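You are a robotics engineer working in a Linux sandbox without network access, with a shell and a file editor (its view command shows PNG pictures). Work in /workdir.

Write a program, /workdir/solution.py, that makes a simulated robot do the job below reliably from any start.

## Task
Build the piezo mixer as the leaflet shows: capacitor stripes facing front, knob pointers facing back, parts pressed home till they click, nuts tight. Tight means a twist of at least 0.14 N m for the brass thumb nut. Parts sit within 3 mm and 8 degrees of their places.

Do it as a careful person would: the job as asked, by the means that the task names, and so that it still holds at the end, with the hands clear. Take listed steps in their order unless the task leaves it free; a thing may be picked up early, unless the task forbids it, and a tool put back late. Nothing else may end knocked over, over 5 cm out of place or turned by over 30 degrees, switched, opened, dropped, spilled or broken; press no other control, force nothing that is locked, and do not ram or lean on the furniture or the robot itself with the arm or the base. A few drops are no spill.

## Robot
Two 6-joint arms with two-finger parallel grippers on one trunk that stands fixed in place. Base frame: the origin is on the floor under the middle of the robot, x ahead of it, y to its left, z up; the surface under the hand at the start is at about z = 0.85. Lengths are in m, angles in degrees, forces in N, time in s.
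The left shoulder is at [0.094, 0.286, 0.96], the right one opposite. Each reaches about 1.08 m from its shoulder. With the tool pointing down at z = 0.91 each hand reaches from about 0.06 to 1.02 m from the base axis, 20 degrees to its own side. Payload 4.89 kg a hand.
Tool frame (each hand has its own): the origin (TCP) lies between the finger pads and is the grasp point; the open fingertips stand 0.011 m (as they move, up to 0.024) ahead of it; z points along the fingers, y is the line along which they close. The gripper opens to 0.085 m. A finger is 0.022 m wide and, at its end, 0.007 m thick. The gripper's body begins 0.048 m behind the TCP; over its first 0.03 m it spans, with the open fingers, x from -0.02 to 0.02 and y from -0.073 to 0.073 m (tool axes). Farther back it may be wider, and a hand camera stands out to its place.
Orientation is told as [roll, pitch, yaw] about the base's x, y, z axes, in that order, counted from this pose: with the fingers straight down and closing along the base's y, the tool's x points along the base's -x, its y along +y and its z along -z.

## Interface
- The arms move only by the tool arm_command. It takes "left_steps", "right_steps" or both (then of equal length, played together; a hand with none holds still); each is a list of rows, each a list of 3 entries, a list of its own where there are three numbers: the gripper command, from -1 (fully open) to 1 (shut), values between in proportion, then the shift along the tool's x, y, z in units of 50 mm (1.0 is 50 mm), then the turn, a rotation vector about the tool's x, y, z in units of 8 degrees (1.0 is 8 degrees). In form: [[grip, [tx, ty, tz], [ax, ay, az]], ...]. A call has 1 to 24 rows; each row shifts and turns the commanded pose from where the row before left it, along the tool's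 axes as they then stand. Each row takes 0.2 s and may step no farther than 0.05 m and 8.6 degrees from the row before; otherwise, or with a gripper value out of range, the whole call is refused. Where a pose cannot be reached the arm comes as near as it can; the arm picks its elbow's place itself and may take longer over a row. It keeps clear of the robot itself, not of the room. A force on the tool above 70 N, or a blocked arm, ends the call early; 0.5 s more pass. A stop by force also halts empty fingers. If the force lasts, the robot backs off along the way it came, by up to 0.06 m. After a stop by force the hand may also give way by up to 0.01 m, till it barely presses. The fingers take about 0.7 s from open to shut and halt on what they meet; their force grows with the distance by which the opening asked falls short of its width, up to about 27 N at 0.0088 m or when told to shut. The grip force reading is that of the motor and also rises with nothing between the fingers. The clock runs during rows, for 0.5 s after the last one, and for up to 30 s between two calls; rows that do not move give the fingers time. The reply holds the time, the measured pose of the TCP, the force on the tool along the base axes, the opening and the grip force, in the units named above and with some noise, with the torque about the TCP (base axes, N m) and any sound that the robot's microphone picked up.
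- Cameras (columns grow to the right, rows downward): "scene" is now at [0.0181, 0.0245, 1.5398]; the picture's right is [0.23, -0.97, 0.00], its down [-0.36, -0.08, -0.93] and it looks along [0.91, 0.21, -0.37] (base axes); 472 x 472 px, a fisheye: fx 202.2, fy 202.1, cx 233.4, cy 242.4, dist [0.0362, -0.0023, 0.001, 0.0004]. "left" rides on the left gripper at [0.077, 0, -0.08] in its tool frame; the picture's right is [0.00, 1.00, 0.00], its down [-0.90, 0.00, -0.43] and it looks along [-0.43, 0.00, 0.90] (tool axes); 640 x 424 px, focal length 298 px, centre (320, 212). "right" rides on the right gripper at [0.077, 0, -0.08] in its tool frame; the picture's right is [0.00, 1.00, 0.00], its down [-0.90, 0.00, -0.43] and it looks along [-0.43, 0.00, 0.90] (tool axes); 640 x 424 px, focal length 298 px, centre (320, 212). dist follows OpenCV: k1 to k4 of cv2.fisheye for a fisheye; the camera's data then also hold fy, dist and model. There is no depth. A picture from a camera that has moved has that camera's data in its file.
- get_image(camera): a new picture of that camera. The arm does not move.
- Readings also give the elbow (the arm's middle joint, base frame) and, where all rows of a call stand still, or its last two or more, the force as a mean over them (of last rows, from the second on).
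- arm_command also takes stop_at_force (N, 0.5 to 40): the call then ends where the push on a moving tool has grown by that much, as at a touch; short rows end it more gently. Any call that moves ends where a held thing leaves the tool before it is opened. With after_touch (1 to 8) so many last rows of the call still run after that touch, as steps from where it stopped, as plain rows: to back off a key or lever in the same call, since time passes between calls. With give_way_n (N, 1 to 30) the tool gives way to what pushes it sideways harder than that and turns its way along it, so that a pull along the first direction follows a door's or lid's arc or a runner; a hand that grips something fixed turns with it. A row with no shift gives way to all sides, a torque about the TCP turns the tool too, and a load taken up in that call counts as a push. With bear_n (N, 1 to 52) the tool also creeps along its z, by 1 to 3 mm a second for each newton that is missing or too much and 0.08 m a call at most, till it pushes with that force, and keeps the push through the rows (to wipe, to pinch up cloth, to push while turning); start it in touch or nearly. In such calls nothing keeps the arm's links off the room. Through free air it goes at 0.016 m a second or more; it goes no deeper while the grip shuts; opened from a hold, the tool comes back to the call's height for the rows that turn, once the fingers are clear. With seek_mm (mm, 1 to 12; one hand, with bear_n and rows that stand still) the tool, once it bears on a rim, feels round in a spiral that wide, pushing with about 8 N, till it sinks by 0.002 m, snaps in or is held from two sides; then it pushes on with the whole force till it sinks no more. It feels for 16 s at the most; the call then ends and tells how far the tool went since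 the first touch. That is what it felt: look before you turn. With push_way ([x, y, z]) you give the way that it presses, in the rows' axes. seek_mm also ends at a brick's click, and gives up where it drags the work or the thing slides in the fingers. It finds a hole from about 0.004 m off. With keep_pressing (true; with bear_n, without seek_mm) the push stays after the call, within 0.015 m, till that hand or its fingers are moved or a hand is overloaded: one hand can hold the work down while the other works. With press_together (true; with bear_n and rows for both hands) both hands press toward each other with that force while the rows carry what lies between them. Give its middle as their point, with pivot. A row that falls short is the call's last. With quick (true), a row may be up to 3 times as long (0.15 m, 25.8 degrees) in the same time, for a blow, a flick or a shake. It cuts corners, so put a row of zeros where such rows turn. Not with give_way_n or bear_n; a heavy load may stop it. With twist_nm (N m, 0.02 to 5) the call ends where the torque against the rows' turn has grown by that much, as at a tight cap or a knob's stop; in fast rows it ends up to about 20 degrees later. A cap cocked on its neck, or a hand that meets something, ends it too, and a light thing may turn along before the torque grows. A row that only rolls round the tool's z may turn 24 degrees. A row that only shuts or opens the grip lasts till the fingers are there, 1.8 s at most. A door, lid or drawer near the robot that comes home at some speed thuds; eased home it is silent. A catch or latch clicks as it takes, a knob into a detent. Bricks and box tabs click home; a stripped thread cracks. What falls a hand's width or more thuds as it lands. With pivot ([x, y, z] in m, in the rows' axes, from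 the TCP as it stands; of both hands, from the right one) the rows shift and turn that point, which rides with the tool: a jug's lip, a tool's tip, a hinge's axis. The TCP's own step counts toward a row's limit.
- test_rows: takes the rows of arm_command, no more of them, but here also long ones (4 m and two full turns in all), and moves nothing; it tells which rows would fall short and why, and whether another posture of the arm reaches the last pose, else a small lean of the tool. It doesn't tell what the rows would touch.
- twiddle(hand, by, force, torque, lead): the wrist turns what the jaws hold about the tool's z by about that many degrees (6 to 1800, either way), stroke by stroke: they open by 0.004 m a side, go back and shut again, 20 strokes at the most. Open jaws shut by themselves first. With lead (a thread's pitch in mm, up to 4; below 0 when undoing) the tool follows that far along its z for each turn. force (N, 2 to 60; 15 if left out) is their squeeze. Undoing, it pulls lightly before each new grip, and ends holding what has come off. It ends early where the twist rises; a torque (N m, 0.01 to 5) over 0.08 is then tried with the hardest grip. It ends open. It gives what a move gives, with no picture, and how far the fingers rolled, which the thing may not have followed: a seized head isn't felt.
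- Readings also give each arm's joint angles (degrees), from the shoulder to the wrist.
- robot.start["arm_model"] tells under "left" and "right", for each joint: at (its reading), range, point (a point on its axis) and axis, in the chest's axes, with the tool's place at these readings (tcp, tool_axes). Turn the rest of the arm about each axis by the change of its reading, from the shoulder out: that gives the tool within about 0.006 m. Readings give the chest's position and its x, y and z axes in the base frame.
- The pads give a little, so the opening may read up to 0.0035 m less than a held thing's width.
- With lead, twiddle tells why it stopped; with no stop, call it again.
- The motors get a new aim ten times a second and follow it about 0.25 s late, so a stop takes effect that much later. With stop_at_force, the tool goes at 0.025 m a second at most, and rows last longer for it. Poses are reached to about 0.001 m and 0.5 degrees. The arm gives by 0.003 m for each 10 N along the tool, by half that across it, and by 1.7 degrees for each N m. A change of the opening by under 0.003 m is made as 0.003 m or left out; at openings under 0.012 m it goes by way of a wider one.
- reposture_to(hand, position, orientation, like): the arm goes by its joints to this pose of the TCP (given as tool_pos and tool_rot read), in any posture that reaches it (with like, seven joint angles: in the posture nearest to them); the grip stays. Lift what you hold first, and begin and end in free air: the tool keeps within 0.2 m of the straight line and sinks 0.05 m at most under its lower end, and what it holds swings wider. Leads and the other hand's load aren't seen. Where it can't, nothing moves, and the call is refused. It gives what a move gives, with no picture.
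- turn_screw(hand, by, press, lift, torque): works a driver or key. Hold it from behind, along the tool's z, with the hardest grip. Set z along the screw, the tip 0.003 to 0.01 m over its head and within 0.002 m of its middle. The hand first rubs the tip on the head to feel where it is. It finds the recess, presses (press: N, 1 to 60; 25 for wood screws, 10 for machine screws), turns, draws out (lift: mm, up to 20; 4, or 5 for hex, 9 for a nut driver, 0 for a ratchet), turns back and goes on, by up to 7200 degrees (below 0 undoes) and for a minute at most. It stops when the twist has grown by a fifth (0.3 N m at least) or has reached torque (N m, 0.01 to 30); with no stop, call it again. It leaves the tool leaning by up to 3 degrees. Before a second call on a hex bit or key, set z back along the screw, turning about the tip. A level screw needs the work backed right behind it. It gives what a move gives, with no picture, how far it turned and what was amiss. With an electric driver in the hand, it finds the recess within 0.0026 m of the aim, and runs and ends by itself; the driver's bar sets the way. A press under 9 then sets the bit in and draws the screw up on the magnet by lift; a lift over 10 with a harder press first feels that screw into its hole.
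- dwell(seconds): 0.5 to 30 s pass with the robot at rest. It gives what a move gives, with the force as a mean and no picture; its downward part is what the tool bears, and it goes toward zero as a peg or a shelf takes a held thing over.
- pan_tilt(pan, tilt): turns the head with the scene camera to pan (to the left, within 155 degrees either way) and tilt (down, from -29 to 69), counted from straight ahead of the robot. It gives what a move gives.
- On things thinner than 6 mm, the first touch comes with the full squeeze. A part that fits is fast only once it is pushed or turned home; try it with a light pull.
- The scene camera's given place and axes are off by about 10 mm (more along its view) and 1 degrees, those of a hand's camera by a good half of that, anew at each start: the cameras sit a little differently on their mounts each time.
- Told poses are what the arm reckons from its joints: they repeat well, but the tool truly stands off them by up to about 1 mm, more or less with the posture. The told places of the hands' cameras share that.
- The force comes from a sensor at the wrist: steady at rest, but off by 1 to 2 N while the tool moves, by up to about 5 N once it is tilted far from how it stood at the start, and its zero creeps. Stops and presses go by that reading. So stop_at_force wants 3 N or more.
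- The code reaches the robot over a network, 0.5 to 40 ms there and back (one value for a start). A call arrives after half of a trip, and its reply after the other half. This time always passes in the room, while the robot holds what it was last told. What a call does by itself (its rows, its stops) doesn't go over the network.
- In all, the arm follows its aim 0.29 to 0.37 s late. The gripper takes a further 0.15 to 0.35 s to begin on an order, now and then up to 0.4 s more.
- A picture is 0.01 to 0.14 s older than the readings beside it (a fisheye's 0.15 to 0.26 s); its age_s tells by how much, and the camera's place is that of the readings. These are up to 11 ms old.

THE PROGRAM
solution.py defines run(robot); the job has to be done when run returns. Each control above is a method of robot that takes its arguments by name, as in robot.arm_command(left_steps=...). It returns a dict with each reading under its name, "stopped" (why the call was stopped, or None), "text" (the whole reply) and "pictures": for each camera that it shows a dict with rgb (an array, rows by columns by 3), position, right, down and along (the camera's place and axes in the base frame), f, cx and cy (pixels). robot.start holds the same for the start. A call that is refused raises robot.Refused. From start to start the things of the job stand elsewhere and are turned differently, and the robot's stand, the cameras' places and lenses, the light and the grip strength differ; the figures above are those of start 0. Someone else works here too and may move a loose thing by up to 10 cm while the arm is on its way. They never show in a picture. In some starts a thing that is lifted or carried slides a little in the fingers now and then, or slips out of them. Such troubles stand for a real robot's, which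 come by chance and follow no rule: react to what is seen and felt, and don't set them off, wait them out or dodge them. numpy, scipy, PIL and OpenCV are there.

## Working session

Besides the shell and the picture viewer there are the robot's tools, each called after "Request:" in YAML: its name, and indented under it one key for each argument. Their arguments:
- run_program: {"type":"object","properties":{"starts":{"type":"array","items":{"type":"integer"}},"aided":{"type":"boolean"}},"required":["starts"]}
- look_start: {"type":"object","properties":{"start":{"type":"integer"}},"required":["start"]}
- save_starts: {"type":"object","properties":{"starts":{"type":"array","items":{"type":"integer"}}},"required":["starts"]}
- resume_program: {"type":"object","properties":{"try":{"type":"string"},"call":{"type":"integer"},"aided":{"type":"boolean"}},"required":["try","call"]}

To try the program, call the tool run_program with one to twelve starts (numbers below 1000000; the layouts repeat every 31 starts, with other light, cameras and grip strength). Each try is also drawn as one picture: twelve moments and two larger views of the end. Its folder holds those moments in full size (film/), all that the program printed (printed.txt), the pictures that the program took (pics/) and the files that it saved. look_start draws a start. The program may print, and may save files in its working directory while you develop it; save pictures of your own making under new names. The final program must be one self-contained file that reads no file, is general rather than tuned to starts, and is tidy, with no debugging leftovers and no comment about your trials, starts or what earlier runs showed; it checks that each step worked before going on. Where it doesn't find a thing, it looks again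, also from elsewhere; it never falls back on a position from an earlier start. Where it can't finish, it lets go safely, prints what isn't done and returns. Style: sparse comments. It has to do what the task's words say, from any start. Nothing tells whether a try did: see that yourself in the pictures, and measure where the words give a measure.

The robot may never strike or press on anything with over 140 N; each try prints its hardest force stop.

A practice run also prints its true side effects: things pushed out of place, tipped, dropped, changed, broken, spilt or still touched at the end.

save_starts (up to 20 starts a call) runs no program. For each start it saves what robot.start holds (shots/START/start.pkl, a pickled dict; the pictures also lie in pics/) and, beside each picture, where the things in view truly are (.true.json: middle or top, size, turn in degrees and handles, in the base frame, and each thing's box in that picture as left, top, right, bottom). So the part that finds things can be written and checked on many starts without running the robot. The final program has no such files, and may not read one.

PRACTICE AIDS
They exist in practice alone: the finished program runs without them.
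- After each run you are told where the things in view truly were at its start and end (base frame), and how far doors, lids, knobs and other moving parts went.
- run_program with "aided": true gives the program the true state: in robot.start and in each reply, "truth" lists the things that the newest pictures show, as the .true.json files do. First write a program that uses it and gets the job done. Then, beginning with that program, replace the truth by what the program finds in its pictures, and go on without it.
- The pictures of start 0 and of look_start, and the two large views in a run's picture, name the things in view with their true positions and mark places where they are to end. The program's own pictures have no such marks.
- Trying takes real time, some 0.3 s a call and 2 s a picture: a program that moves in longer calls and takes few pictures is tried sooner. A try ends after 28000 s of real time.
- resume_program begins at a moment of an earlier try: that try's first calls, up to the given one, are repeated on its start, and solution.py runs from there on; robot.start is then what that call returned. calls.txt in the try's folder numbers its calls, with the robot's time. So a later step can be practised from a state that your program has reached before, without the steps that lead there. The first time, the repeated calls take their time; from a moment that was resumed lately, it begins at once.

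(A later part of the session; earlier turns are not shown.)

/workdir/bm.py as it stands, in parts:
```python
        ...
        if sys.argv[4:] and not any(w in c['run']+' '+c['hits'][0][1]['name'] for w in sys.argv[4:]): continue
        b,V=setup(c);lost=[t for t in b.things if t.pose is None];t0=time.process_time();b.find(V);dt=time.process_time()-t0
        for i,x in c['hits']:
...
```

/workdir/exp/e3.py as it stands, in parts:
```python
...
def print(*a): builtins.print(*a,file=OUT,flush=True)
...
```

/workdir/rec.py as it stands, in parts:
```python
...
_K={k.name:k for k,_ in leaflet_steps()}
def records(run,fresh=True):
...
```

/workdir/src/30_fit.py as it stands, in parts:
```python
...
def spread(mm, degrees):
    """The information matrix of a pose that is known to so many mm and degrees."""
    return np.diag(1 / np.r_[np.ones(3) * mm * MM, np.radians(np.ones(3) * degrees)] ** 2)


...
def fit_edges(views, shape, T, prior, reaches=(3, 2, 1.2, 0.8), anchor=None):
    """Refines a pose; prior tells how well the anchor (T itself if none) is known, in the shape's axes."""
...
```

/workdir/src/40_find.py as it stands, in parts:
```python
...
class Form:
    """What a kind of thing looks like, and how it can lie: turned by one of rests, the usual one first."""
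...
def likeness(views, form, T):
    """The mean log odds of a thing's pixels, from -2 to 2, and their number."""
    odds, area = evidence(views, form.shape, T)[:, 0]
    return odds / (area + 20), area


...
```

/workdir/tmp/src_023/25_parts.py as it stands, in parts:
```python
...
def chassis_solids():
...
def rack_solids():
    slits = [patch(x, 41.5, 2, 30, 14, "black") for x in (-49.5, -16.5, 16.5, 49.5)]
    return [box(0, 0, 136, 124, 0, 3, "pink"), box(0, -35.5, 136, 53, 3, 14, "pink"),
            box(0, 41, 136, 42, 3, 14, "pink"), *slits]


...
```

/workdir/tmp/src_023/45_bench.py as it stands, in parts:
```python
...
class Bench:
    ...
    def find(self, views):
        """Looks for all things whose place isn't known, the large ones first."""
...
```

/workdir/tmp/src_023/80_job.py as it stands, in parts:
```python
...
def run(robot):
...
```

```bash
kill -- -$(cat /tmp/bash_jobs.1000/fe26ece418e2/pid); cd /workdir && export OMP_NUM_THREADS=1 PYTHONPATH=/workdir:$PYTHONPATH && cat > tmp/pf.py <<'E'
from bm import *
import cProfile,pstats,dev
r=next(r for r in records('022_start70') if r[1]=='find');b=r[2];V=r[3]()[0]
b.things[0].form=Form(chassis_solids(),'board',9);b.things[1].form=Form(rack_solids(),'pink',7)
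inner=dev.pose_near;from rec import _K
def spy(views,form,point,ground=None):
    t0=time.process_time();T,level=inner(views,form,point,ground);like,area=likeness(views,form,T)
    print(next((k.name for k in _K.values() if k.form is form),'big'),len(views),ground is not None,level,f'l{like:.2f} f{fit_edges(views,form.shape,T,spread(.05,.1),(.8,))[1]:.2f} {time.process_time()-t0:.1f}s',end='; ')
    return T,level
dev.pose_near=spy
cProfile.run('b.find(V)','tmp/prof');print();pstats.Stats('tmp/prof').sort_stats('tottime').print_stats(8)
E
timeout 400 python tmp/pf.py | cut -c1-5000 | grep -v "^$"
```

```text
big 7 False True l1.38 f0.58 2.3s; big 5 False True l0.39 f0.31 1.8s; big 6 False True l1.66 f0.52 0.5s; panel 7 True True l1.84 f0.70 2.7s; panel 7 False False l1.36 f0.24 3.2s; battery 7 False True l1.34 f0.65 0.5s; battery 4 False True l0.77 f0.25 0.2s; battery 6 False True l1.09 f0.29 0.3s; battery 5 False True l-0.55 f0.32 0.5s; battery 7 False True l-0.56 f0.25 0.4s; battery 5 False True l0.68 f0.22 0.4s; battery 7 True False l-1.70 f0.30 5.1s; battery 7 True False l-1.22 f0.40 4.9s; capacitor 5 True True l0.80 f0.80 4.6s; capacitor 6 True True l0.56 f0.82 5.7s; capacitor 7 False True l-0.13 f0.32 0.6s; capacitor 5 False True l1.12 f0.31 0.4s; capacitor 7 False True l-0.30 f0.42 0.5s; capacitor 6 True False l0.56 f0.82 5.8s; capacitor 7 False True l-0.86 f0.36 0.6s; capacitor 7 False True l0.62 f0.62 0.7s; module 5 False True l1.85 f0.83 0.4s; red card 3 False True l1.62 f0.77 0.2s; red card 7 False True l-0.07 f0.21 0.5s; red card 5 False True l0.53 f0.15 0.4s; yellow card 4 False True l1.49 f0.73 0.3s; yellow card 7 False True l-0.10 f0.21 0.5s; yellow card 7 False True l-0.63 f0.19 0.6s; yellow card 6 False True l-0.29 f0.21 0.5s; yellow card 6 False True l-0.42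 f0.27 0.4s; yellow card 6 False True l-0.50 f0.18 0.4s; yellow card 5 False True l-0.18 f0.63 0.4s; yellow card 5 False True l0.27 f0.63 0.4s; green card 5 False True l1.66 f0.63 0.4s; green card 7 False True l-0.23 f0.24 0.5s; green card 7 True False l-0.62 f0.31 5.4s; green card 4 False True l0.19 f0.73 0.3s; green card 7 True False l-1.03 f0.43 5.3s; green card 7 True False l-0.66 f0.28 5.3s; green card 3 False True l0.24 f0.78 0.2s; blue card 5 False True l1.20 f0.63 0.4s; blue card 7 False True l-0.41 f0.19 0.5s; blue card 7 True False l-1.57 f0.46 4.9s; nut 7 False True l1.59 f0.65 0.3s; nut 5 False True l1.60 f0.72 0.2s; nut 6 False True l1.59 f0.67 0.2s; nut 6 False True l1.65 f0.69 0.2s; nut 7 False True l1.05 f0.54 0.2s; nut 4 False True l1.07 f0.38 0.2s; nut 5 False True l0.77 f0.50 0.2s; nut 5 False True l0.29 f0.37 0.3s; red knob 7 False True l1.68 f0.64 0.5s; red knob 3 False True l1.80 f0.33 0.2s; red knob 5 False True l0.40 f0.21 0.5s; yellow knob 7 False True l1.70 f0.66 0.5s; yellow knob 7 False True l0.88 f0.42 0.5s; yellow knob 6 False True l1.06 f0.47 0.4s; yellow knob 6 False True l0.97 f0.51 0.4s; yellow knob 5 False True l0.90 f0.49 0.3s; yellow knob 4 False True l1.73 f0.28 0.3s; yellow knob 4 False True l1.83 f0.37 0.3s; yellow knob 5 False True l-0.19 f0.31 0.5s; green knob 7 False True l1.54 f0.61 0.5s; green knob 5 False True l1.79 f0.34 0.4s; green knob 7 True True l-0.15 f0.16 5.5s; green knob 7 True True l-0.13 f0.17 5.7s; green knob 4 False True l-0.22 f0.44 0.3s; green knob 7 True False l-0.32 f0.33 5.9s; green knob 7 True False l-0.28 f0.31 5.4s; green knob 3 False True l-0.23 f0.42 0.2s; blue knob 7 False True l1.61 f0.60 0.5s; blue knob 5 False True l1.58 f0.27 0.5s; blue knob 7 True False l-1.41 f0.42 4.9s; black knob 7 False True l1.53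 f0.69 0.6s; black knob 3 False True l0.43 f0.39 0.3s; black knob 5 False True l0.19 f0.33 0.8s; black knob 5 False True l0.32 f0.40 0.6s; black knob 5 False True l0.23 f0.34 0.5s; black knob 5 False True l0.00 f0.25 0.4s; black knob 4 False True l0.23 f0.40 0.4s; black knob 7 False True l0.04 f0.25 0.8s; 
Sun Dec 27 09:15:50 2026    tmp/prof
         18438226 function calls (17963643 primitive calls) in 117.074 seconds
   Ordered by: internal time
   List reduced from 384 to 8 due to restriction <8>
   ncalls  tottime  percall  cumtime  percall filename:lineno(function)
    35013   24.285    0.001   40.278    0.001 /workdir/src/30_fit.py:75(evidence)
  1159545   15.164    0.000   15.164    0.000 {method 'reduce' of 'numpy.ufunc' objects}
    65469   13.931    0.000   13.931    0.000 {built-in method numpy._core._multiarray_umath.c_einsum}
    15228    9.111    0.001   31.095    0.002 /workdir/src/30_fit.py:99(outline)
    76140    8.836    0.000    8.858    0.000 /workdir/src/30_fit.py:102(<genexpr>)
    48577    7.534    0.000   20.246    0.000 /workdir/src/20_shape.py:142(hides)
   172121    7.035    0.000    7.035    0.000 {method 'take' of 'numpy.ndarray' objects}
   105039    2.840    0.000    3.271    0.000 /workdir/src/30_fit.py:83(<genexpr>)
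```

```bash
cd /workdir && ls && cmp solution.py tmp/final_023.py && echo same && diff -r src tmp/src_023 | head -300; ps aux | grep python | head
```

```text
ba.py
bm.py
bms.py
build.py
dev.py
ed.py
ev.py
evall.sh
exp
fake.py
fitcol.py
fitpar.py
ins.py
ld.py
lint.py
mkb.py
mont.py
mp.py
mv.py
off.py
out.txt
pics
pt.py
pv.py
rec.py
runs
sh.sh
shots
show.sh
sm.py
sm2.py
solution.py
src
start0
tmp
tr.py
truth.py
same
diff -r src/15_colour.py tmp/src_023/15_colour.py
28d27
< GLOSSY = ("red", "yellow", "green", "blue", "orange", "contacts")
36c35
<     for name, numbers in PAINTS.items():
---
>     for numbers in PAINTS.values():
39,42c38,39
<         lit, shaded = ((((centres - mean) @ np.linalg.inv(root).T) ** 2).sum(1)
<                        for mean in (numbers[:3], np.multiply(numbers[:3], (1, 1.15, 1)) - 0.65 * EZ))
<         density = (1 + lit / 4) ** -3.5 + 0.15 * (name in GLOSSY) * (1 + shaded / 7) ** -3.5
<         rows.append(0.075 / root.diagonal().prod() * density)
---
>         distance = (((centres - numbers[:3]) @ np.linalg.inv(root).T) ** 2).sum(1)
>         rows.append(0.075 / root.diagonal().prod() * (1 + distance / 4) ** -3.5)
diff -r src/30_fit.py tmp/src_023/30_fit.py
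90,114d89
<     @functools.cached_property
<     def creases(self):
<         """For eight directions: how near each pixel is to an edge that runs that way, from 0 to 1."""
<         smooth = cv2.GaussianBlur(self.rgb, (0, 0), 0.6)
<         du, dv = (cv2.Sobel(smooth, -1, *d) / (30 + 0.17 * smooth.sum(2, keepdims=True)) for d in ((1, 0), (0, 1)))
<         straight, skew = dot(dv, dv) - dot(du, du), -2 * dot(du, dv)
<         energies = (np.maximum(straight * math.cos(a) + skew * math.sin(a), 0) for a in np.arange(8) * np.pi / 4)
<         return np.float32([cv2.GaussianBlur(cv2.dilate(e / (e + 1), disc(1)), (0, 0), 1) for e in energies])
< 
<     def outline(self, shape, poses):
<         """For each pose: how many of the shape's edge samples lie near edges of the picture, and how many show."""
<         rows, to_camera = np.float32(shape.edges), np.float32(inv(self.camera) @ poses)
<         local, along, first, second = (rows[:, k:k + 3] @ to_camera[:, :3, :3].transpose(0, 2, 1) for k in (0, 3, 6, 9))
<         local += to_camera[:, None, :3, 3]
<         depth = np.maximum(local[..., 2], 0.01)
<         first, second = (-np.einsum("npk,npk->np", normal, local) / depth for normal in (first, second))
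<         u, v = ((local[..., k] / depth * self.f + (self.centre[k] + 0.5)).astype(np.int32) for k in (0, 1))
<         shown = np.where(rows[:, 12] > 0, first * second < 0, np.maximum(first, second) > 0.12)
<         shown &= (u >= 0) & (u < self.size[0]) & (v >= 0) & (v < self.size[1])
<         pixel = (v * self.size[0] + u) * shown
<         shown &= depth < self.depth.take(pixel) + 6 * MM
<         du, dv = (along[..., k] * depth - local[..., k] * along[..., 2] for k in (0, 1))
<         way = np.rint(np.arctan2(dv, du) * (8 / np.pi)).astype(np.int32) % 8
<         return (self.creases.take(way * self.size.prod() + pixel) * shown).sum(1), shown.sum(1)
< 
diff -r src/40_find.py tmp/src_023/40_find.py
3,5d2
< import os
< K1, K2, H1, H2 = (float(os.environ.get(k, d)) for k, d in (("K1", 1.5), ("K2", 0.7), ("H1", 0.15), ("H2", 0.15)))
< COMPASS = unit(np.array([c for c in itertools.product((-1, 0, 1), repeat=3) if np.abs(c).sum() % 2]))
13c10
<         self.shape, self.sketch = Shape(solids, min(2, step / 2), step / 2), Shape(solids, step, step)
---
>         self.shape, self.sketch = Shape(solids, min(2, step / 2), step / 2), Shape(solids, 99, step)
51,58d47
<     def tumbled(self, point, mm, count, ground):
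<         """Random poses about a point; large things only lean a little."""
<         turns = Rotation.random(count, RANDOM)
<         if self.large:
<             turns = Rotation.from_euler("zyx", RANDOM.normal(0, (360, 10, 10), (count, 3)), degrees=True)
<         poses = self.at(point + RANDOM.normal(0, mm * MM, (count, 3)), turns.as_matrix())
<         return self.rested(poses, ground, level=False)
< 
89,91c78,80
< def climb(merit, form, seeds, play, ground=None):
<     """The pose of most merit that small steps lead to; play gives the first steps, as Form.play does."""
<     poses, value = seeds, merit(seeds)
---
> def climb(views, form, seeds, play, ground=None):
>     """The pose that best explains the colours, and its log odds; play gives the first steps, as Form.play does."""
>     poses, value = seeds, evidence(views, form.sketch, seeds)[0]
102c91
<         values = np.c_[value, merit(children).reshape(len(poses), -1)]
---
>         values = np.c_[value, evidence(views, form.sketch, children)[0].reshape(len(poses), -1)]
141,148d129
< 
<     def colours(poses):
<         return evidence(views, form.sketch, poses)[0]
< 
<     def outlined(poses):
<         near, shown = sum(np.array(view.outline(form.sketch, poses)) for view in views)
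<         return colours(poses) / most + K1 * near / (shown + 10)
< 
153c134
<         tries.append((climb(colours, form, seeds, flat, ground)[0], 0.06 * rank))
---
>         tries.append((*climb(views, form, seeds, flat, ground), 0.06 * rank))
155,168c136,144
<         for seeds in (np.array([T for T, _ in tries]), form.tumbled(point, step, 600, ground)):
<             T, _ = climb(colours, form, seeds, free, ground)
<             tries.append((climb(colours, form, T[None], free / 2, ground)[0], 0.15))
<     values = colours(np.array([T for T, _ in tries]))
<     tries, most = [tries[k] for k in np.argsort(-values)[:3]], np.abs(values).max() + 1
<     if ground is not None and not form.large:
<         most = max(most, 0.8 * likeness(views, form, tries[0][0])[1])
<         seeds = form.tumbled(apply(tries[0][0], form.middle), step / 2, 2400, ground)
<         groups = (seeds[:, :3, 2] @ COMPASS.T).argmax(1)
<         more = [climb(outlined, form, seeds[groups == k], free / 2, ground) for k in range(len(COMPASS))]
<         more = [climb(outlined, form, T[None], free / 3, ground) for T, _ in sorted(more, key=lambda t: -t[1])[:4]]
<         tries += [(T, 0.15) for T, _ in more]
<     fits = []
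<     for T, handicap in tries:
---
>         turns = Rotation.random(600, RANDOM)
>         if form.large:
>             turns = Rotation.from_euler("zyx", RANDOM.normal(0, (360, 10, 10), (600, 3)), degrees=True)
>         tumbled = form.at(point + RANDOM.normal(0, step * MM, (600, 3)), turns.as_matrix())
>         for seeds in (np.array([T for T, _, _ in tries]), form.rested(tumbled, ground, level=False)):
>             T, _ = climb(views, form, seeds, free, ground)
>             tries.append((*climb(views, form, T[None], free / 2, ground), 0.15))
>     most, fits = max(abs(value) for _, value, _ in tries) + 1, []
>     for T, value, handicap in sorted(tries, key=lambda t: -t[1])[:3]:
171c147
<         fits.append((found + K2 * colours(T)[0] / most - (min(handicap, H1) if level else H2), T, level))
---
>         fits.append((found + value / most - handicap, T, level))
agent     5051  0.0  0.0   4320  2664 ?        S    09:16   0:00 grep python
```

```bash
cd /workdir && cat src/40_find.py src/45_bench.py
```

```text
import os
K1, K2, H1, H2 = (float(os.environ.get(k, d)) for k, d in (("K1", 1.5), ("K2", 0.7), ("H1", 0.15), ("H2", 0.15)))
COMPASS = unit(np.array([c for c in itertools.product((-1, 0, 1), repeat=3) if np.abs(c).sum() % 2]))
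SPINS = np.array([pose(R=rot(EZ, angle)) for angle in range(0, 360, 4)])


class Form:
    """What a kind of thing looks like, and how it can lie: turned by one of rests, the usual one first."""

    def __init__(self, solids, paint, step, rests=(np.eye(3),), spin=0, yaw=1, stand=0, by_marks=None):
        self.shape, self.sketch = Shape(solids, min(2, step / 2), step / 2), Shape(solids, step, step)
        self.paint, self.rests = PAINT[paint], rests
        self.spin, self.yaw, self.stand, self.by_marks = spin, yaw, stand * MM, by_marks
        self.middle, self.radius = self.shape.middle, self.shape.radius
        self.large = self.radius > 0.05
        if self.large:
            self.shape.drop_covered_skin()
            self.sketch.drop_covered_skin()
        self.body = Shape([s for s in solids if s.seen], 99, 1.5 * step).points
        self.details = Shape([s for s in solids if not s.seen], 99, 1) if spin else None
        main = self.sketch.skin[self.sketch.paints == self.paint]
        self.area, self.heart = main[:, 6].sum() / (1.5 if self.large else 3), main[:, :3].mean(0)

    def gap(self, poses, ground):
        """How far the thing is above the table, or above the relief of what lies there; pins may sink into that."""
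        poses = np.reshape(poses, (-1, 4, 4))
        gap = (poses[:, 2, :3] @ self.shape.outer.T).min(1) + poses[:, 2, 3] - TABLE
        if ground is None:
            return gap
        points = self.body @ poses[:, :3, :3].transpose(0, 2, 1) + poses[:, None, :3, 3]
        inner = 0.85 * points + 0.15 * points.mean(1, keepdims=True)
        return np.minimum(gap, (points[..., 2] - ground.under(inner, 0)).min(1))

    def rested(self, poses, ground=None, level=True):
        """The poses set on the ground; those that aren't level may stay a little above it."""
        gap = self.gap(poses, ground)
        return shifted(poses, ((self.stand if level else np.clip(gap, 0, 2 * self.stand + 4 * MM)) - gap)[:, None] * EZ)

    def at(self, centres, turns):
        poses = np.tile(np.eye(4), (len(turns), 1, 1))
        poses[:, :3, :3], poses[:, :3, 3] = turns, centres - turns @ self.middle
        return poses

    def lying(self, point, rests, step, ground=None):
        """Level poses at a point, at every so many degrees."""
        turns = np.array([rot(EZ, yaw) @ rest for rest in rests for yaw in range(0, 360, step)])
        return self.rested(self.at(point, turns), ground)

    def tumbled(self, point, mm, count, ground):
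        """Random poses about a point; large things only lean a little."""
        turns = Rotation.random(count, RANDOM)
        if self.large:
            turns = Rotation.from_euler("zyx", RANDOM.normal(0, (360, 10, 10), (count, 3)), degrees=True)
        poses = self.at(point + RANDOM.normal(0, mm * MM, (count, 3)), turns.as_matrix())
        return self.rested(poses, ground, level=False)

    def play(self, mm, degrees, level):
        """How far a pose may be off: mm and degrees along the base's axes, then degrees about its own axis."""
        free, tilt = not level or self.stand > 0, min(degrees, 0.1 * mm / self.radius)
        return np.array([mm, mm, free * min(mm, 3 + 7 * self.large),
                         free * tilt, free * tilt, self.yaw * degrees, 2 * self.spin * degrees])

    def settled(self, T, ground):
        """The pose set level on the ground if it nearly is, and whether it is."""
        up = T[2, :3]
        level = max([*np.eye(3), *-np.eye(3), self.spin * unit(up * (1, 1, 0))], key=up.dot)
        upright = self.at(apply(T, self.middle), (T[:3, :3] @ Rotation.align_vectors(up, level)[0].as_matrix())[None])
        if level @ up > math.cos(math.radians(6)) and abs(self.gap(upright, ground)[0] - self.stand) < 3 * MM:
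            return self.rested(upright, ground)[0], True
        return T, False


def evidence(views, shape, poses):
    return sum(np.array(view.evidence(shape, poses)) for view in views)


def likeness(views, form, T):
    """The mean log odds of a thing's pixels, from -2 to 2, and their number."""
    odds, area = evidence(views, form.shape, T)[:, 0]
    return odds / (area + 20), area


def quality(views, form, T, found):
    return found + 0.2 * likeness(views, form, T)[0]


def climb(merit, form, seeds, play, ground=None):
    """The pose of most merit that small steps lead to; play gives the first steps, as Form.play does."""
    poses, value = seeds, merit(seeds)
    for keep, scale in ((24, 1), (16, 0.8), (10, 0.6), (6, 0.4), (3, 0.3), (2, 0.2), (1, 0.12), (1, 0.07)):
        best = np.argsort(-value)[:keep]
        poses, value = poses[best], value[best]
        parents = np.repeat(poses, 240 // keep, 0)
        noise = RANDOM.standard_normal((len(parents), 7)) * play * scale
        turn, spin = (Rotation.from_rotvec(v, degrees=True).as_matrix() for v in (noise[:, 3:6], noise[:, 6:] * EZ))
        centres = parents[:, :3, :3] @ form.middle + parents[:, :3, 3] + MM * noise[:, :3]
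        children = form.at(centres, turn @ parents[:, :3, :3] @ spin)
        if ground is not None:
            children = form.rested(children, ground, level=play[2] == 0)
        values = np.c_[value, merit(children).reshape(len(poses), -1)]
        family = np.concatenate([poses[:, None], children.reshape(len(poses), -1, 4, 4)], 1)
        poses, value = family[np.arange(len(poses)), values.argmax(1)], values.max(1)
    return poses[0], value[0]


def information(form, T, play, axes=np.eye(3)):
    """A play as climb takes it, as an information matrix in the thing's axes."""
    into = adjoint(inv(T) @ pose(apply(T, form.middle), axes))
    covariance = into @ np.linalg.inv(spread(np.maximum(play[:3], 0.05), np.maximum(play[3:6], 0.03))) @ into.T
    covariance[5, 5] += math.radians(play[6]) ** 2
    return np.linalg.inv(covariance)


def sightings(views, form):
    """Points where the views show patches of a thing's main colour, the best first."""
    found = []
    for view in views:
        odds = LIKELIHOOD[form.paint].take(view.code) - view.ground
        mask = (odds > 1) & (view.depth < 0.6) & ~np.isin(view.paint, (PAINT["pad"], PAINT["paper"]))
        mask = cv2.morphologyEx(np.uint8(mask), cv2.MORPH_OPEN, np.ones((2, 2), np.uint8))
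        count, label, _, centres = cv2.connectedComponentsWithStats(cv2.dilate(mask, disc(3)))
        for area, centre in zip(np.bincount(label[mask > 0], minlength=count)[1:], centres[1:]):
            ray = view.camera[:3, :3] @ np.r_[(centre - view.centre) / view.f, 1]
            depth = view.depth[int(centre[1]), int(centre[0])] - 0.01 / max(-ray[2], 0.1)
            share = area * (depth / view.f) ** 2 / form.area
            if 0.06 < share < 3 and unit(ray)[2] < -0.5:
                found.append((abs(math.log(share)), view.camera[:3, 3] + depth * ray))
    points = []
    for _, point in sorted(found, key=lambda f: f[0]):
        if all(np.linalg.norm(point - other) > form.radius for other in points):
            points.append(point)
    return points


def pose_near(views, form, point, ground=None):
    """The likeliest pose of a thing whose main colour shows at a point, and whether it rests level."""
    step = 0.2 * form.radius / MM
    flat, free = form.play(step, 10, True) * (1, 1, 0, 0, 0, 1, 1), form.play(step, 12, False)

    def colours(poses):
        return evidence(views, form.sketch, poses)[0]

    def outlined(poses):
        near, shown = sum(np.array(view.outline(form.sketch, poses)) for view in views)
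        return colours(poses) / most + K1 * near / (shown + 10)

    tries = []
    for rank, (_, rests) in enumerate(itertools.groupby(form.rests, lambda rest: round(rest[2, 2]))):
        seeds = form.lying(point, list(rests), 20)
        seeds = form.rested(shifted(seeds, seeds[:, :3, :3] @ (form.middle - form.heart)), ground)
        tries.append((climb(colours, form, seeds, flat, ground)[0], 0.06 * rank))
    if ground is not None or form.stand:
        for seeds in (np.array([T for T, _ in tries]), form.tumbled(point, step, 600, ground)):
            T, _ = climb(colours, form, seeds, free, ground)
            tries.append((climb(colours, form, T[None], free / 2, ground)[0], 0.15))
    values = colours(np.array([T for T, _ in tries]))
    tries, most = [tries[k] for k in np.argsort(-values)[:3]], np.abs(values).max() + 1
    if ground is not None and not form.large:
        most = max(most, 0.8 * likeness(views, form, tries[0][0])[1])
        seeds = form.tumbled(apply(tries[0][0], form.middle), step / 2, 2400, ground)
        groups = (seeds[:, :3, 2] @ COMPASS.T).argmax(1)
        more = [climb(outlined, form, seeds[groups == k], free / 2, ground) for k in range(len(COMPASS))]
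        more = [climb(outlined, form, T[None], free / 3, ground) for T, _ in sorted(more, key=lambda t: -t[1])[:4]]
        tries += [(T, 0.15) for T, _ in more]
    fits = []
    for T, handicap in tries:
        T, level = form.settled(T, ground)
        T, found = refit(views, form, T, form.play(2, 3, level))
        fits.append((found + K2 * colours(T)[0] / most - (min(handicap, H1) if level else H2), T, level))
    return max(fits, key=lambda fit: fit[0])[1:]


def refit(views, form, T, play, axes=np.eye(3), any_spin=False):
    """The pose near T that best fits the pictures' edges and colours, and the share of its edges that are found."""
    prior = information(form, T, play, axes)

    def merit(fit):
        off = pose_twist(inv(T) @ fit[0])
        return quality(views, form, *fit) - 0.008 * off @ prior @ off

    fits = [fit_edges(views, form.shape, at, prior, (1.5, 0.8), T) for at in leaps(views, form.shape, T, prior)]
    best = max(fits, key=merit)
    if any_spin and form.spin:
        turned = best[0] @ SPINS[evidence(views, form.shape, best[0] @ SPINS)[0].argmax()]
        turned = refit(views, form, turned, play * np.r_[[0.4] * 6, 1], axes)
        best = max(best, turned, key=lambda fit: quality(views, form, *fit))
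    return (form.by_marks(views, best[0]), best[1]) if any_spin and form.by_marks else best


def pointed(radius, views, T):
    """A knob's pose turned to where its white pointer is, if the views show that on its top."""
    strip = np.array([(x, y * radius, 15.7) for x in np.linspace(-4, 4, 33) for y in np.linspace(0.15, 0.85, 12)]) * MM
    turns = T @ np.array([pose(R=rot(EZ, angle)) for angle in range(360)])
    lines = [np.zeros(360)]
    for white in on_face(views, np.array([apply(turn, strip) for turn in turns]), T[:3, 2], whiteness):
        white = white.reshape(360, 33, 12)
        rise = white[:, 3:] - white[:, :-3]
        ridge = rise[:, :-10] - rise[:, 10:]
        lines.append((ridge.mean(2) - 0.5 * ridge.std(2)).max(1))
    best = max(lines, key=np.max)
    return turns[best.argmax()] if best.max() > 50 else T


def print_up(views, T):
    """The battery's pose, turned over if the views show that its print is on the other side."""
    label = np.array([[(x, y, 17) for x in range(-18, 5, 2)] for y in range(-5, 6)]) * MM

    def printed(at):
        samples = on_face(views, apply(at, label), at[:3, 2], whiteness)
        return max([np.diff(np.log(white + 20)).std() - 0.07 for white in samples], default=0)

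    return max(T, T @ pose(17 * MM * EZ, rot(EX, 180)), key=printed)


def lid_up(views, T):
    """A capacitor's pose, turned end for end if the views show its purple foot and its lid swapped."""
    face, votes = np.array([[(x, y, 0) for x in range(-5, 6)] for y in range(-5, 6)]) * MM, 0
    for end, height in ((1, 24.9 * MM), (-1, 0)):
        for blue in on_face(views, apply(T, face + height * EZ), end * T[:3, 2], blueness):
            votes += end * (int(np.median(blue) < 0.002) - int(np.median(blue) > 0.035))
    return T if votes >= 0 else T @ pose(24.5 * MM * EZ, rot(EY, 180))


def striped(views, T):
    """A capacitor's pose, right way up and turned to where the views show the stripe lap over the rim of its lid."""
    T, angles = lid_up(views, T), np.radians([range(360)])
    ring = np.dstack([9.6 * np.sin(angles), -9.6 * np.cos(angles), 24.9 + 0 * angles]) * MM
    turns, arcs = np.arange(-25, 26), [np.zeros(1)]
    for white in on_face(views, apply(T, ring), T[:3, 2], whiteness):
        rise = np.roll(white[0], -5) - np.roll(white[0], 5)
        arcs += [rise[turns - half] - rise[turns + half] for half in range(29, 36)]
    best = max(arcs, key=np.max)
    return T @ pose(R=rot(EZ, turns[best.argmax()])) if best.max() > 120 else T


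def whiteness(view):
    return view.rgb.min(2)


def blueness(view):
    return colour_features(view.rgb, view.tint)[..., 1]


def on_face(views, points, normal, measure):
    """A measure of colour at a grid of points on a face, for each view that has it in plain sight."""
    samples = []
    for view in views:
        local = apply(inv(view.camera), points)
        px = np.float32(view.pixels(local))
        free = view.inside(px) & (cv2.remap(view.depth, px, None, cv2.INTER_NEAREST) > local[..., 2] - 6 * MM)
        if free.mean() > 0.97 and unit(view.camera[:3, 3] - points[0, 0]) @ normal > 0.4:
            samples.append(cv2.remap(np.float32(measure(view)), px, None, cv2.INTER_LINEAR))
    return samples


def right_way_round(views, form, T, play):
    """Refines the pose of a round thing that lies on its side; its small details tell which end is which."""
    fits, heart = [], form.heart * EZ
    for angle in (0, 180):
        at, found = refit(views, form, T @ pose(heart, rot(EX, angle)) @ pose(-heart), play, any_spin=True)
        odds, area = evidence(views, form.details, at @ SPINS)
        best = (evidence(views, form.shape, at @ SPINS)[0] + 3 * odds).argmax()
        fits.append((found + 0.2 * odds[best] / (area[best] + 5), at @ SPINS[best]))
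        dbg("  end", f"f{found:.2f} pins {odds[best] / (area[best] + 5):.2f}")
    return max(fits, key=lambda fit: fit[0])[1]


GRID = np.array([[(x, y, TABLE) for y in np.arange(-0.5, 1, 0.005)] for x in np.arange(0.1, 1.35, 0.005)])


class Thing:
    def __init__(self, name, form):
        self.name, self.form = name, form
        self.pose, self.level, self.last_seen, self.inspected, self.home = None, True, None, False, None

    @property
    def middle(self):
        return apply(self.pose, self.form.middle)

    @property
    def askew(self):
        """Whether a small thing lies otherwise than is usual for it."""
        usual = self.level and abs(self.pose[2, :3] @ self.form.rests[0][2]) > 0.9 and self.pose[2, 2] > -0.9
        return not self.form.large and not usual

    def claim(self, fit, T):
        """Among things that look alike, the one last seen at a pose has the best claim to it."""
        middle = self.form.middle
        return fit + 0.01 * (self.last_seen is not None and np.linalg.norm(apply(T - self.last_seen, middle)) < 0.01)

    def lose(self):
        if self.pose is not None:
            self.pose, self.last_seen, self.inspected = None, self.pose, False


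def table_map(views, paint):
    """The cells of the table's plane that show a paint in some view."""
    cells = np.zeros(GRID.shape[:2], np.uint8)
    for view in views:
        mask = np.uint8((LIKELIHOOD[PAINT[paint]] > LIKELIHOOD.min(0) + 1.5).take(view.code))
        cells |= cv2.remap(mask, np.float32(view.project(GRID)), None, cv2.INTER_NEAREST)
    return cv2.morphologyEx(cells, cv2.MORPH_OPEN, disc(2))


def mat_edges(views):
    """The x of the mat's front and back and the y of its right and left, as far as the views show it."""
    count, label, stats, _ = cv2.connectedComponentsWithStats(table_map(views, "mat"))
    if count < 2:
        raise Trouble("the mat isn't in sight")
    mat = label == 1 + stats[1:, 4].argmax()
    return (*GRID[mat.sum(1) > 10, 0, 0][[0, -1]], *GRID[0, mat.sum(0) > 10, 1][[0, -1]])


class Bench:
    """What is known of the table and the things on it."""

    def __init__(self, things):
        self.things, self.furniture, self.backdrop = things, [], []

    def measure(self, views):
        """Finds the mat, the walls at its left and back, the leaflet on it and the clutter to its right."""
        self.front, back, self.right, self.wall = mat_edges(views)
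        x, y = GRID[..., 0], GRID[..., 1]
        paper = table_map(views, "paper") > table_map(views, "mat")
        paper &= (x > self.front + 0.2) & (y > self.right) & (y < self.wall)
        paper = cv2.morphologyEx(np.uint8(paper), cv2.MORPH_OPEN, np.ones((1, 69), np.uint8)) > 0
        rows = np.flatnonzero(paper.any(1))
        self.foot = x[rows[0], 0] - 0.005 if len(rows) else back - 0.2
        left = y[0, paper[rows[:4]].any(0)].max() if len(rows) else self.wall
        foot, left, back, right, front = np.array([self.foot, left, back, self.right, self.front]) / MM
        solids = [box(foot + 100 + 5 * i, left - 210, 200 - 10 * i, 440, 17 * i, 17 * i + 17, "paper")
                  for i in range(16)]
        solids += [box(back + 200, 0, 400, 2000, 0, 1000, "paper"),
                   box(foot + 180, right - 300, 400, 600, 0, 320, "paper"),
                   box(front + 500, right - 335, 1000, 600, 0, 45, "paper")]
        self.furniture = [(Shape(solids, 2000, 2000), pose(TABLE * EZ))]
        self.backdrop = [(Shape([box(700, 204, 1400, 400, 0, 600, "white")], 2000, 2000), pose((0, self.wall, TABLE)))]

    def placed(self, *without):
        return self.furniture + [(t.form.shape, t.pose) for t in self.things if t.pose is not None and t not in without]

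    def on_mat(self, point):
        return self.front < point[0] < self.foot + 0.15 and self.right < point[1] < self.wall

    def ground_at(self, point, form):
        """The relief of the large things if a part at a point may rest on one of them."""
        large = [(t.form.shape, t.pose) for t in self.things if t.form.large and t.pose is not None]
        near = [(shape, T) for shape, T in large if shape.depth(apply(inv(T), point)) < form.radius]
        return Relief(near, self.wall) if near and (form.stand or not form.large) else None

    def show(self, views, *without):
        for view in views:
            view.expect(self.backdrop + self.placed(*without))

    def find(self, views):
        """Looks for all things whose place isn't known, the large ones first."""
        lost = [t for t in self.things if t.pose is None]
        for group in [[t] for t in lost if t.form.large] + [[t for t in lost if not t.form.large]]:
            if not group:
                continue
            self.show(views)
            sites = self.sites(views, dict.fromkeys(t.form for t in group))
            worth = [[t.claim(*site[t.form][:2]) if t.form in site else 0 for site in sites] for t in group]
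            for row, column in zip(*linear_sum_assignment(worth, maximize=True)):
                if worth[row][column] > 0.3:
                    self.place(group[row], views, *sites[column][group[row].form][1:])
                    dbg("found", group[row].name, group[row].middle / MM, group[row].pose[2, :3] * 10, group[row].level, round(worth[row][column], 2), ERR(group[row]))

    def place(self, thing, views, T, level):
        """Settles the pose of a thing that was found; a nut looks alike from both sides, so it keeps its last sense."""
        form, play = thing.form, thing.form.play(2, 3, level)
        turns = (0, 180) if thing.name in ("rack", "panel") else (0,)
        fits = [refit(views, form, T @ pose(R=rot(EZ, turn)), play, any_spin=True) for turn in turns]
        T = max(fits, key=lambda fit: quality(views, form, *fit))[0]
        if form.spin and abs(T[2, 2]) < 0.9:
            T = right_way_round(views, form, T, play)
        sense = EZ if thing.last_seen is None else thing.last_seen[:3, 2] + 0.2 * EZ
        if thing.name == "nut" and T[:3, 2] @ sense < 0:
            T = T @ NUT_OVER
        thing.pose, thing.level = T, level

    def sites(self, views, forms):
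        """For each place where one of some forms may lie: how well each of them fits there, and how it would lie."""
        candidates = []
        for form in forms:
            for point in [p for p in sightings(views, form) if self.on_mat(p)][:2 if form.large else 8]:
                showing = [v for v in views if v.inside(v.project(point), -20 - 800 * form.radius)]
                T, level = pose_near(showing, form, point, self.ground_at(point, form))
                like, area = likeness(showing, form, T)
                free = not any(overlap(form, T, t.form, t.pose) for t in self.things if t.pose is not None)
                for twin in (t.middle for t in self.things if t.form is form and t.pose is not None):
                    free &= not any(form.shape.hides(apply(inv(T), [twin]), apply(inv(T), v.camera[:3, 3]))[0]
                                    for v in showing)
                if like > 0.3 and area > 120 and free and self.on_mat(apply(T, form.middle)):
                    candidates.append((like * area, like, form, T, level))
        leaders, sites = [], []
        for odds, like, form, T, level in sorted(candidates, key=lambda c: -c[0]):
            same = [i for i, (_, other, at) in enumerate(leaders)
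                    if overlap(form, T, other, at) or overlap(other, at, form, T)]
            if not same:
                same = [len(sites)]
                leaders.append((odds, form, T))
                sites.append({})
            sites[same[0]].setdefault(form, (like * odds / leaders[same[0]][0], T, level))
        return sites

    def review(self, view, *without):
        """Looks anew for things that a view should show and doesn't, and for those that are missing."""
        for thing in [t for t in self.things if t.pose is not None and t not in without]:
            distance = np.linalg.norm(thing.middle - view.camera[:3, 3])
            if distance < 0.4 and view.inside(view.project(thing.middle), 20):
                self.show([view], thing)
                like, area = likeness([view], thing.form, thing.pose)
                if like < -0.2 and area > 0.5 * thing.form.area * (view.f / distance) ** 2:
                    dbg("DOUBT", thing.name, round(like, 2), int(area), ERR(thing))
                    self.track(thing, [view], 3, 8)
        self.find([view])

    def track(self, thing, views, mm, degrees):
        """Refines the pose of a thing on the table from close views; false if they show that it isn't there."""
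        form, upright = thing.form, abs(thing.pose[2, 2]) > 0.7
        self.show(views, thing)
        play = form.play(mm, degrees, thing.level) * (1, 1, 1, 1, 1, 1, upright)
        T, found = refit(views, form, thing.pose, play, any_spin=upright)
        if form.by_marks and not upright:
            T = form.by_marks(views, T)
        like, area = likeness(views, form, T)
        dbg("  track", thing.name, DIFF(thing.pose, T), f"f{found:.2f} l{like:.2f}", int(area), ERR(thing, T))
        if area < (6000 if form.large else 300):
            return True
        if found < 0.3 or found + 0.2 * like < 0.5:
            thing.lose()
            return False
        thing.pose = T
        if (found + 0.2 * like < 0.75 or not thing.level) and thing.name not in ("chassis", "rack"):
            self.second_guess(thing, views, found + 0.2 * like)
        return True

    def second_guess(self, thing, views, fit):
        """Takes a wholly new pose for a thing if there is one that fits much better, or as well and rests level."""
        form, other = thing.form, copy.copy(thing)
        other.lose()
        self.place(other, views, *pose_near(views, form, thing.middle, self.ground_at(thing.middle, form)))
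        T, found = refit(views, form, other.pose, form.play(1, 2, other.level))
        dbg("  guess", thing.name, DIFF(thing.pose, T), f"{fit:.2f} {quality(views, form, T, found):.2f}", ERR(thing, T))
        if quality(views, form, T, found) > fit + (-0.05 if other.level and not thing.level else 0.15):
            thing.pose, thing.level = T, other.level

    def track_held(self, thing, view):
        """Refines the pose of a thing in the fingers, where it may have slid; false if none fits."""
        form, axes = thing.form, view.tool[:3, :3]
        self.show([view], thing)
        standing = abs(thing.pose[:3, 2] @ axes[:, 2]) > 0.7
        play = np.array([0.5, 0.3, 0.2, 0, 0.2, 0.3 * form.yaw, 2.5 * form.spin * standing])
        T, found = refit([view], form, thing.pose, play, axes)
        play = np.array([1.5, 0.3, 3, 0, min(7, 0.13 / form.radius), 0.3 * form.yaw, 5 * form.spin * standing])
        slid, found_slid = refit([view], form, thing.pose, play, axes)
        dbg("  held", thing.name, DIFF(thing.pose, T, axes), f"f{found:.2f} l{likeness([view], form, T)[0]:.2f}", ERR(thing, T))
        distance, angle = gap_between(T, slid)
        dbg("    alt", DIFF(thing.pose, slid, axes), f"{found_slid - found:.2f}")
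        if found_slid > found + 0.14 and (distance > 1.2 * MM or angle > 4):
            T, found = slid, found_slid
            dbg("  SLID", thing.name, DIFF(thing.pose, T, axes), f"f{found:.2f} l{likeness([view], form, T)[0]:.2f}", ERR(thing, T))
        if likeness([view], form, T)[1] > 300 and quality([view], form, T, found) < 0.3:
            return False
        thing.pose = T
        return True

    def relief(self, *without):
        return Relief(self.placed(*without), self.wall)

    def free_spots(self, relief):
        """Bare places on the mat, those that both hands reach best coming first."""
        points = GRID[::2, ::2].reshape(-1, 3)
        x, y = points[:, 0], points[:, 1]
        points = points[(x > self.front + 0.07) & (x < self.foot - 0.1)
                        & (y > self.right + 0.06) & (y < self.wall - 0.2)]
        points, spots = points[relief.under(points, 56) <= TABLE + MM], []
        for point in points[np.argsort(np.hypot(points[:, 0] - 0.42, points[:, 1] - 0.03))]:
            if len(spots) < 4 and all(np.linalg.norm(point - spot) > 0.07 for spot in spots):
                spots.append(point)
        return spots


def overlap(form, T, other, at):
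    """Whether a good part of a thing would lie inside another."""
    core = 0.7 * form.body + 0.3 * form.middle
    return np.mean(other.shape.depth(apply(inv(at) @ T, core)) < -0.5 * MM) > 0.2
```

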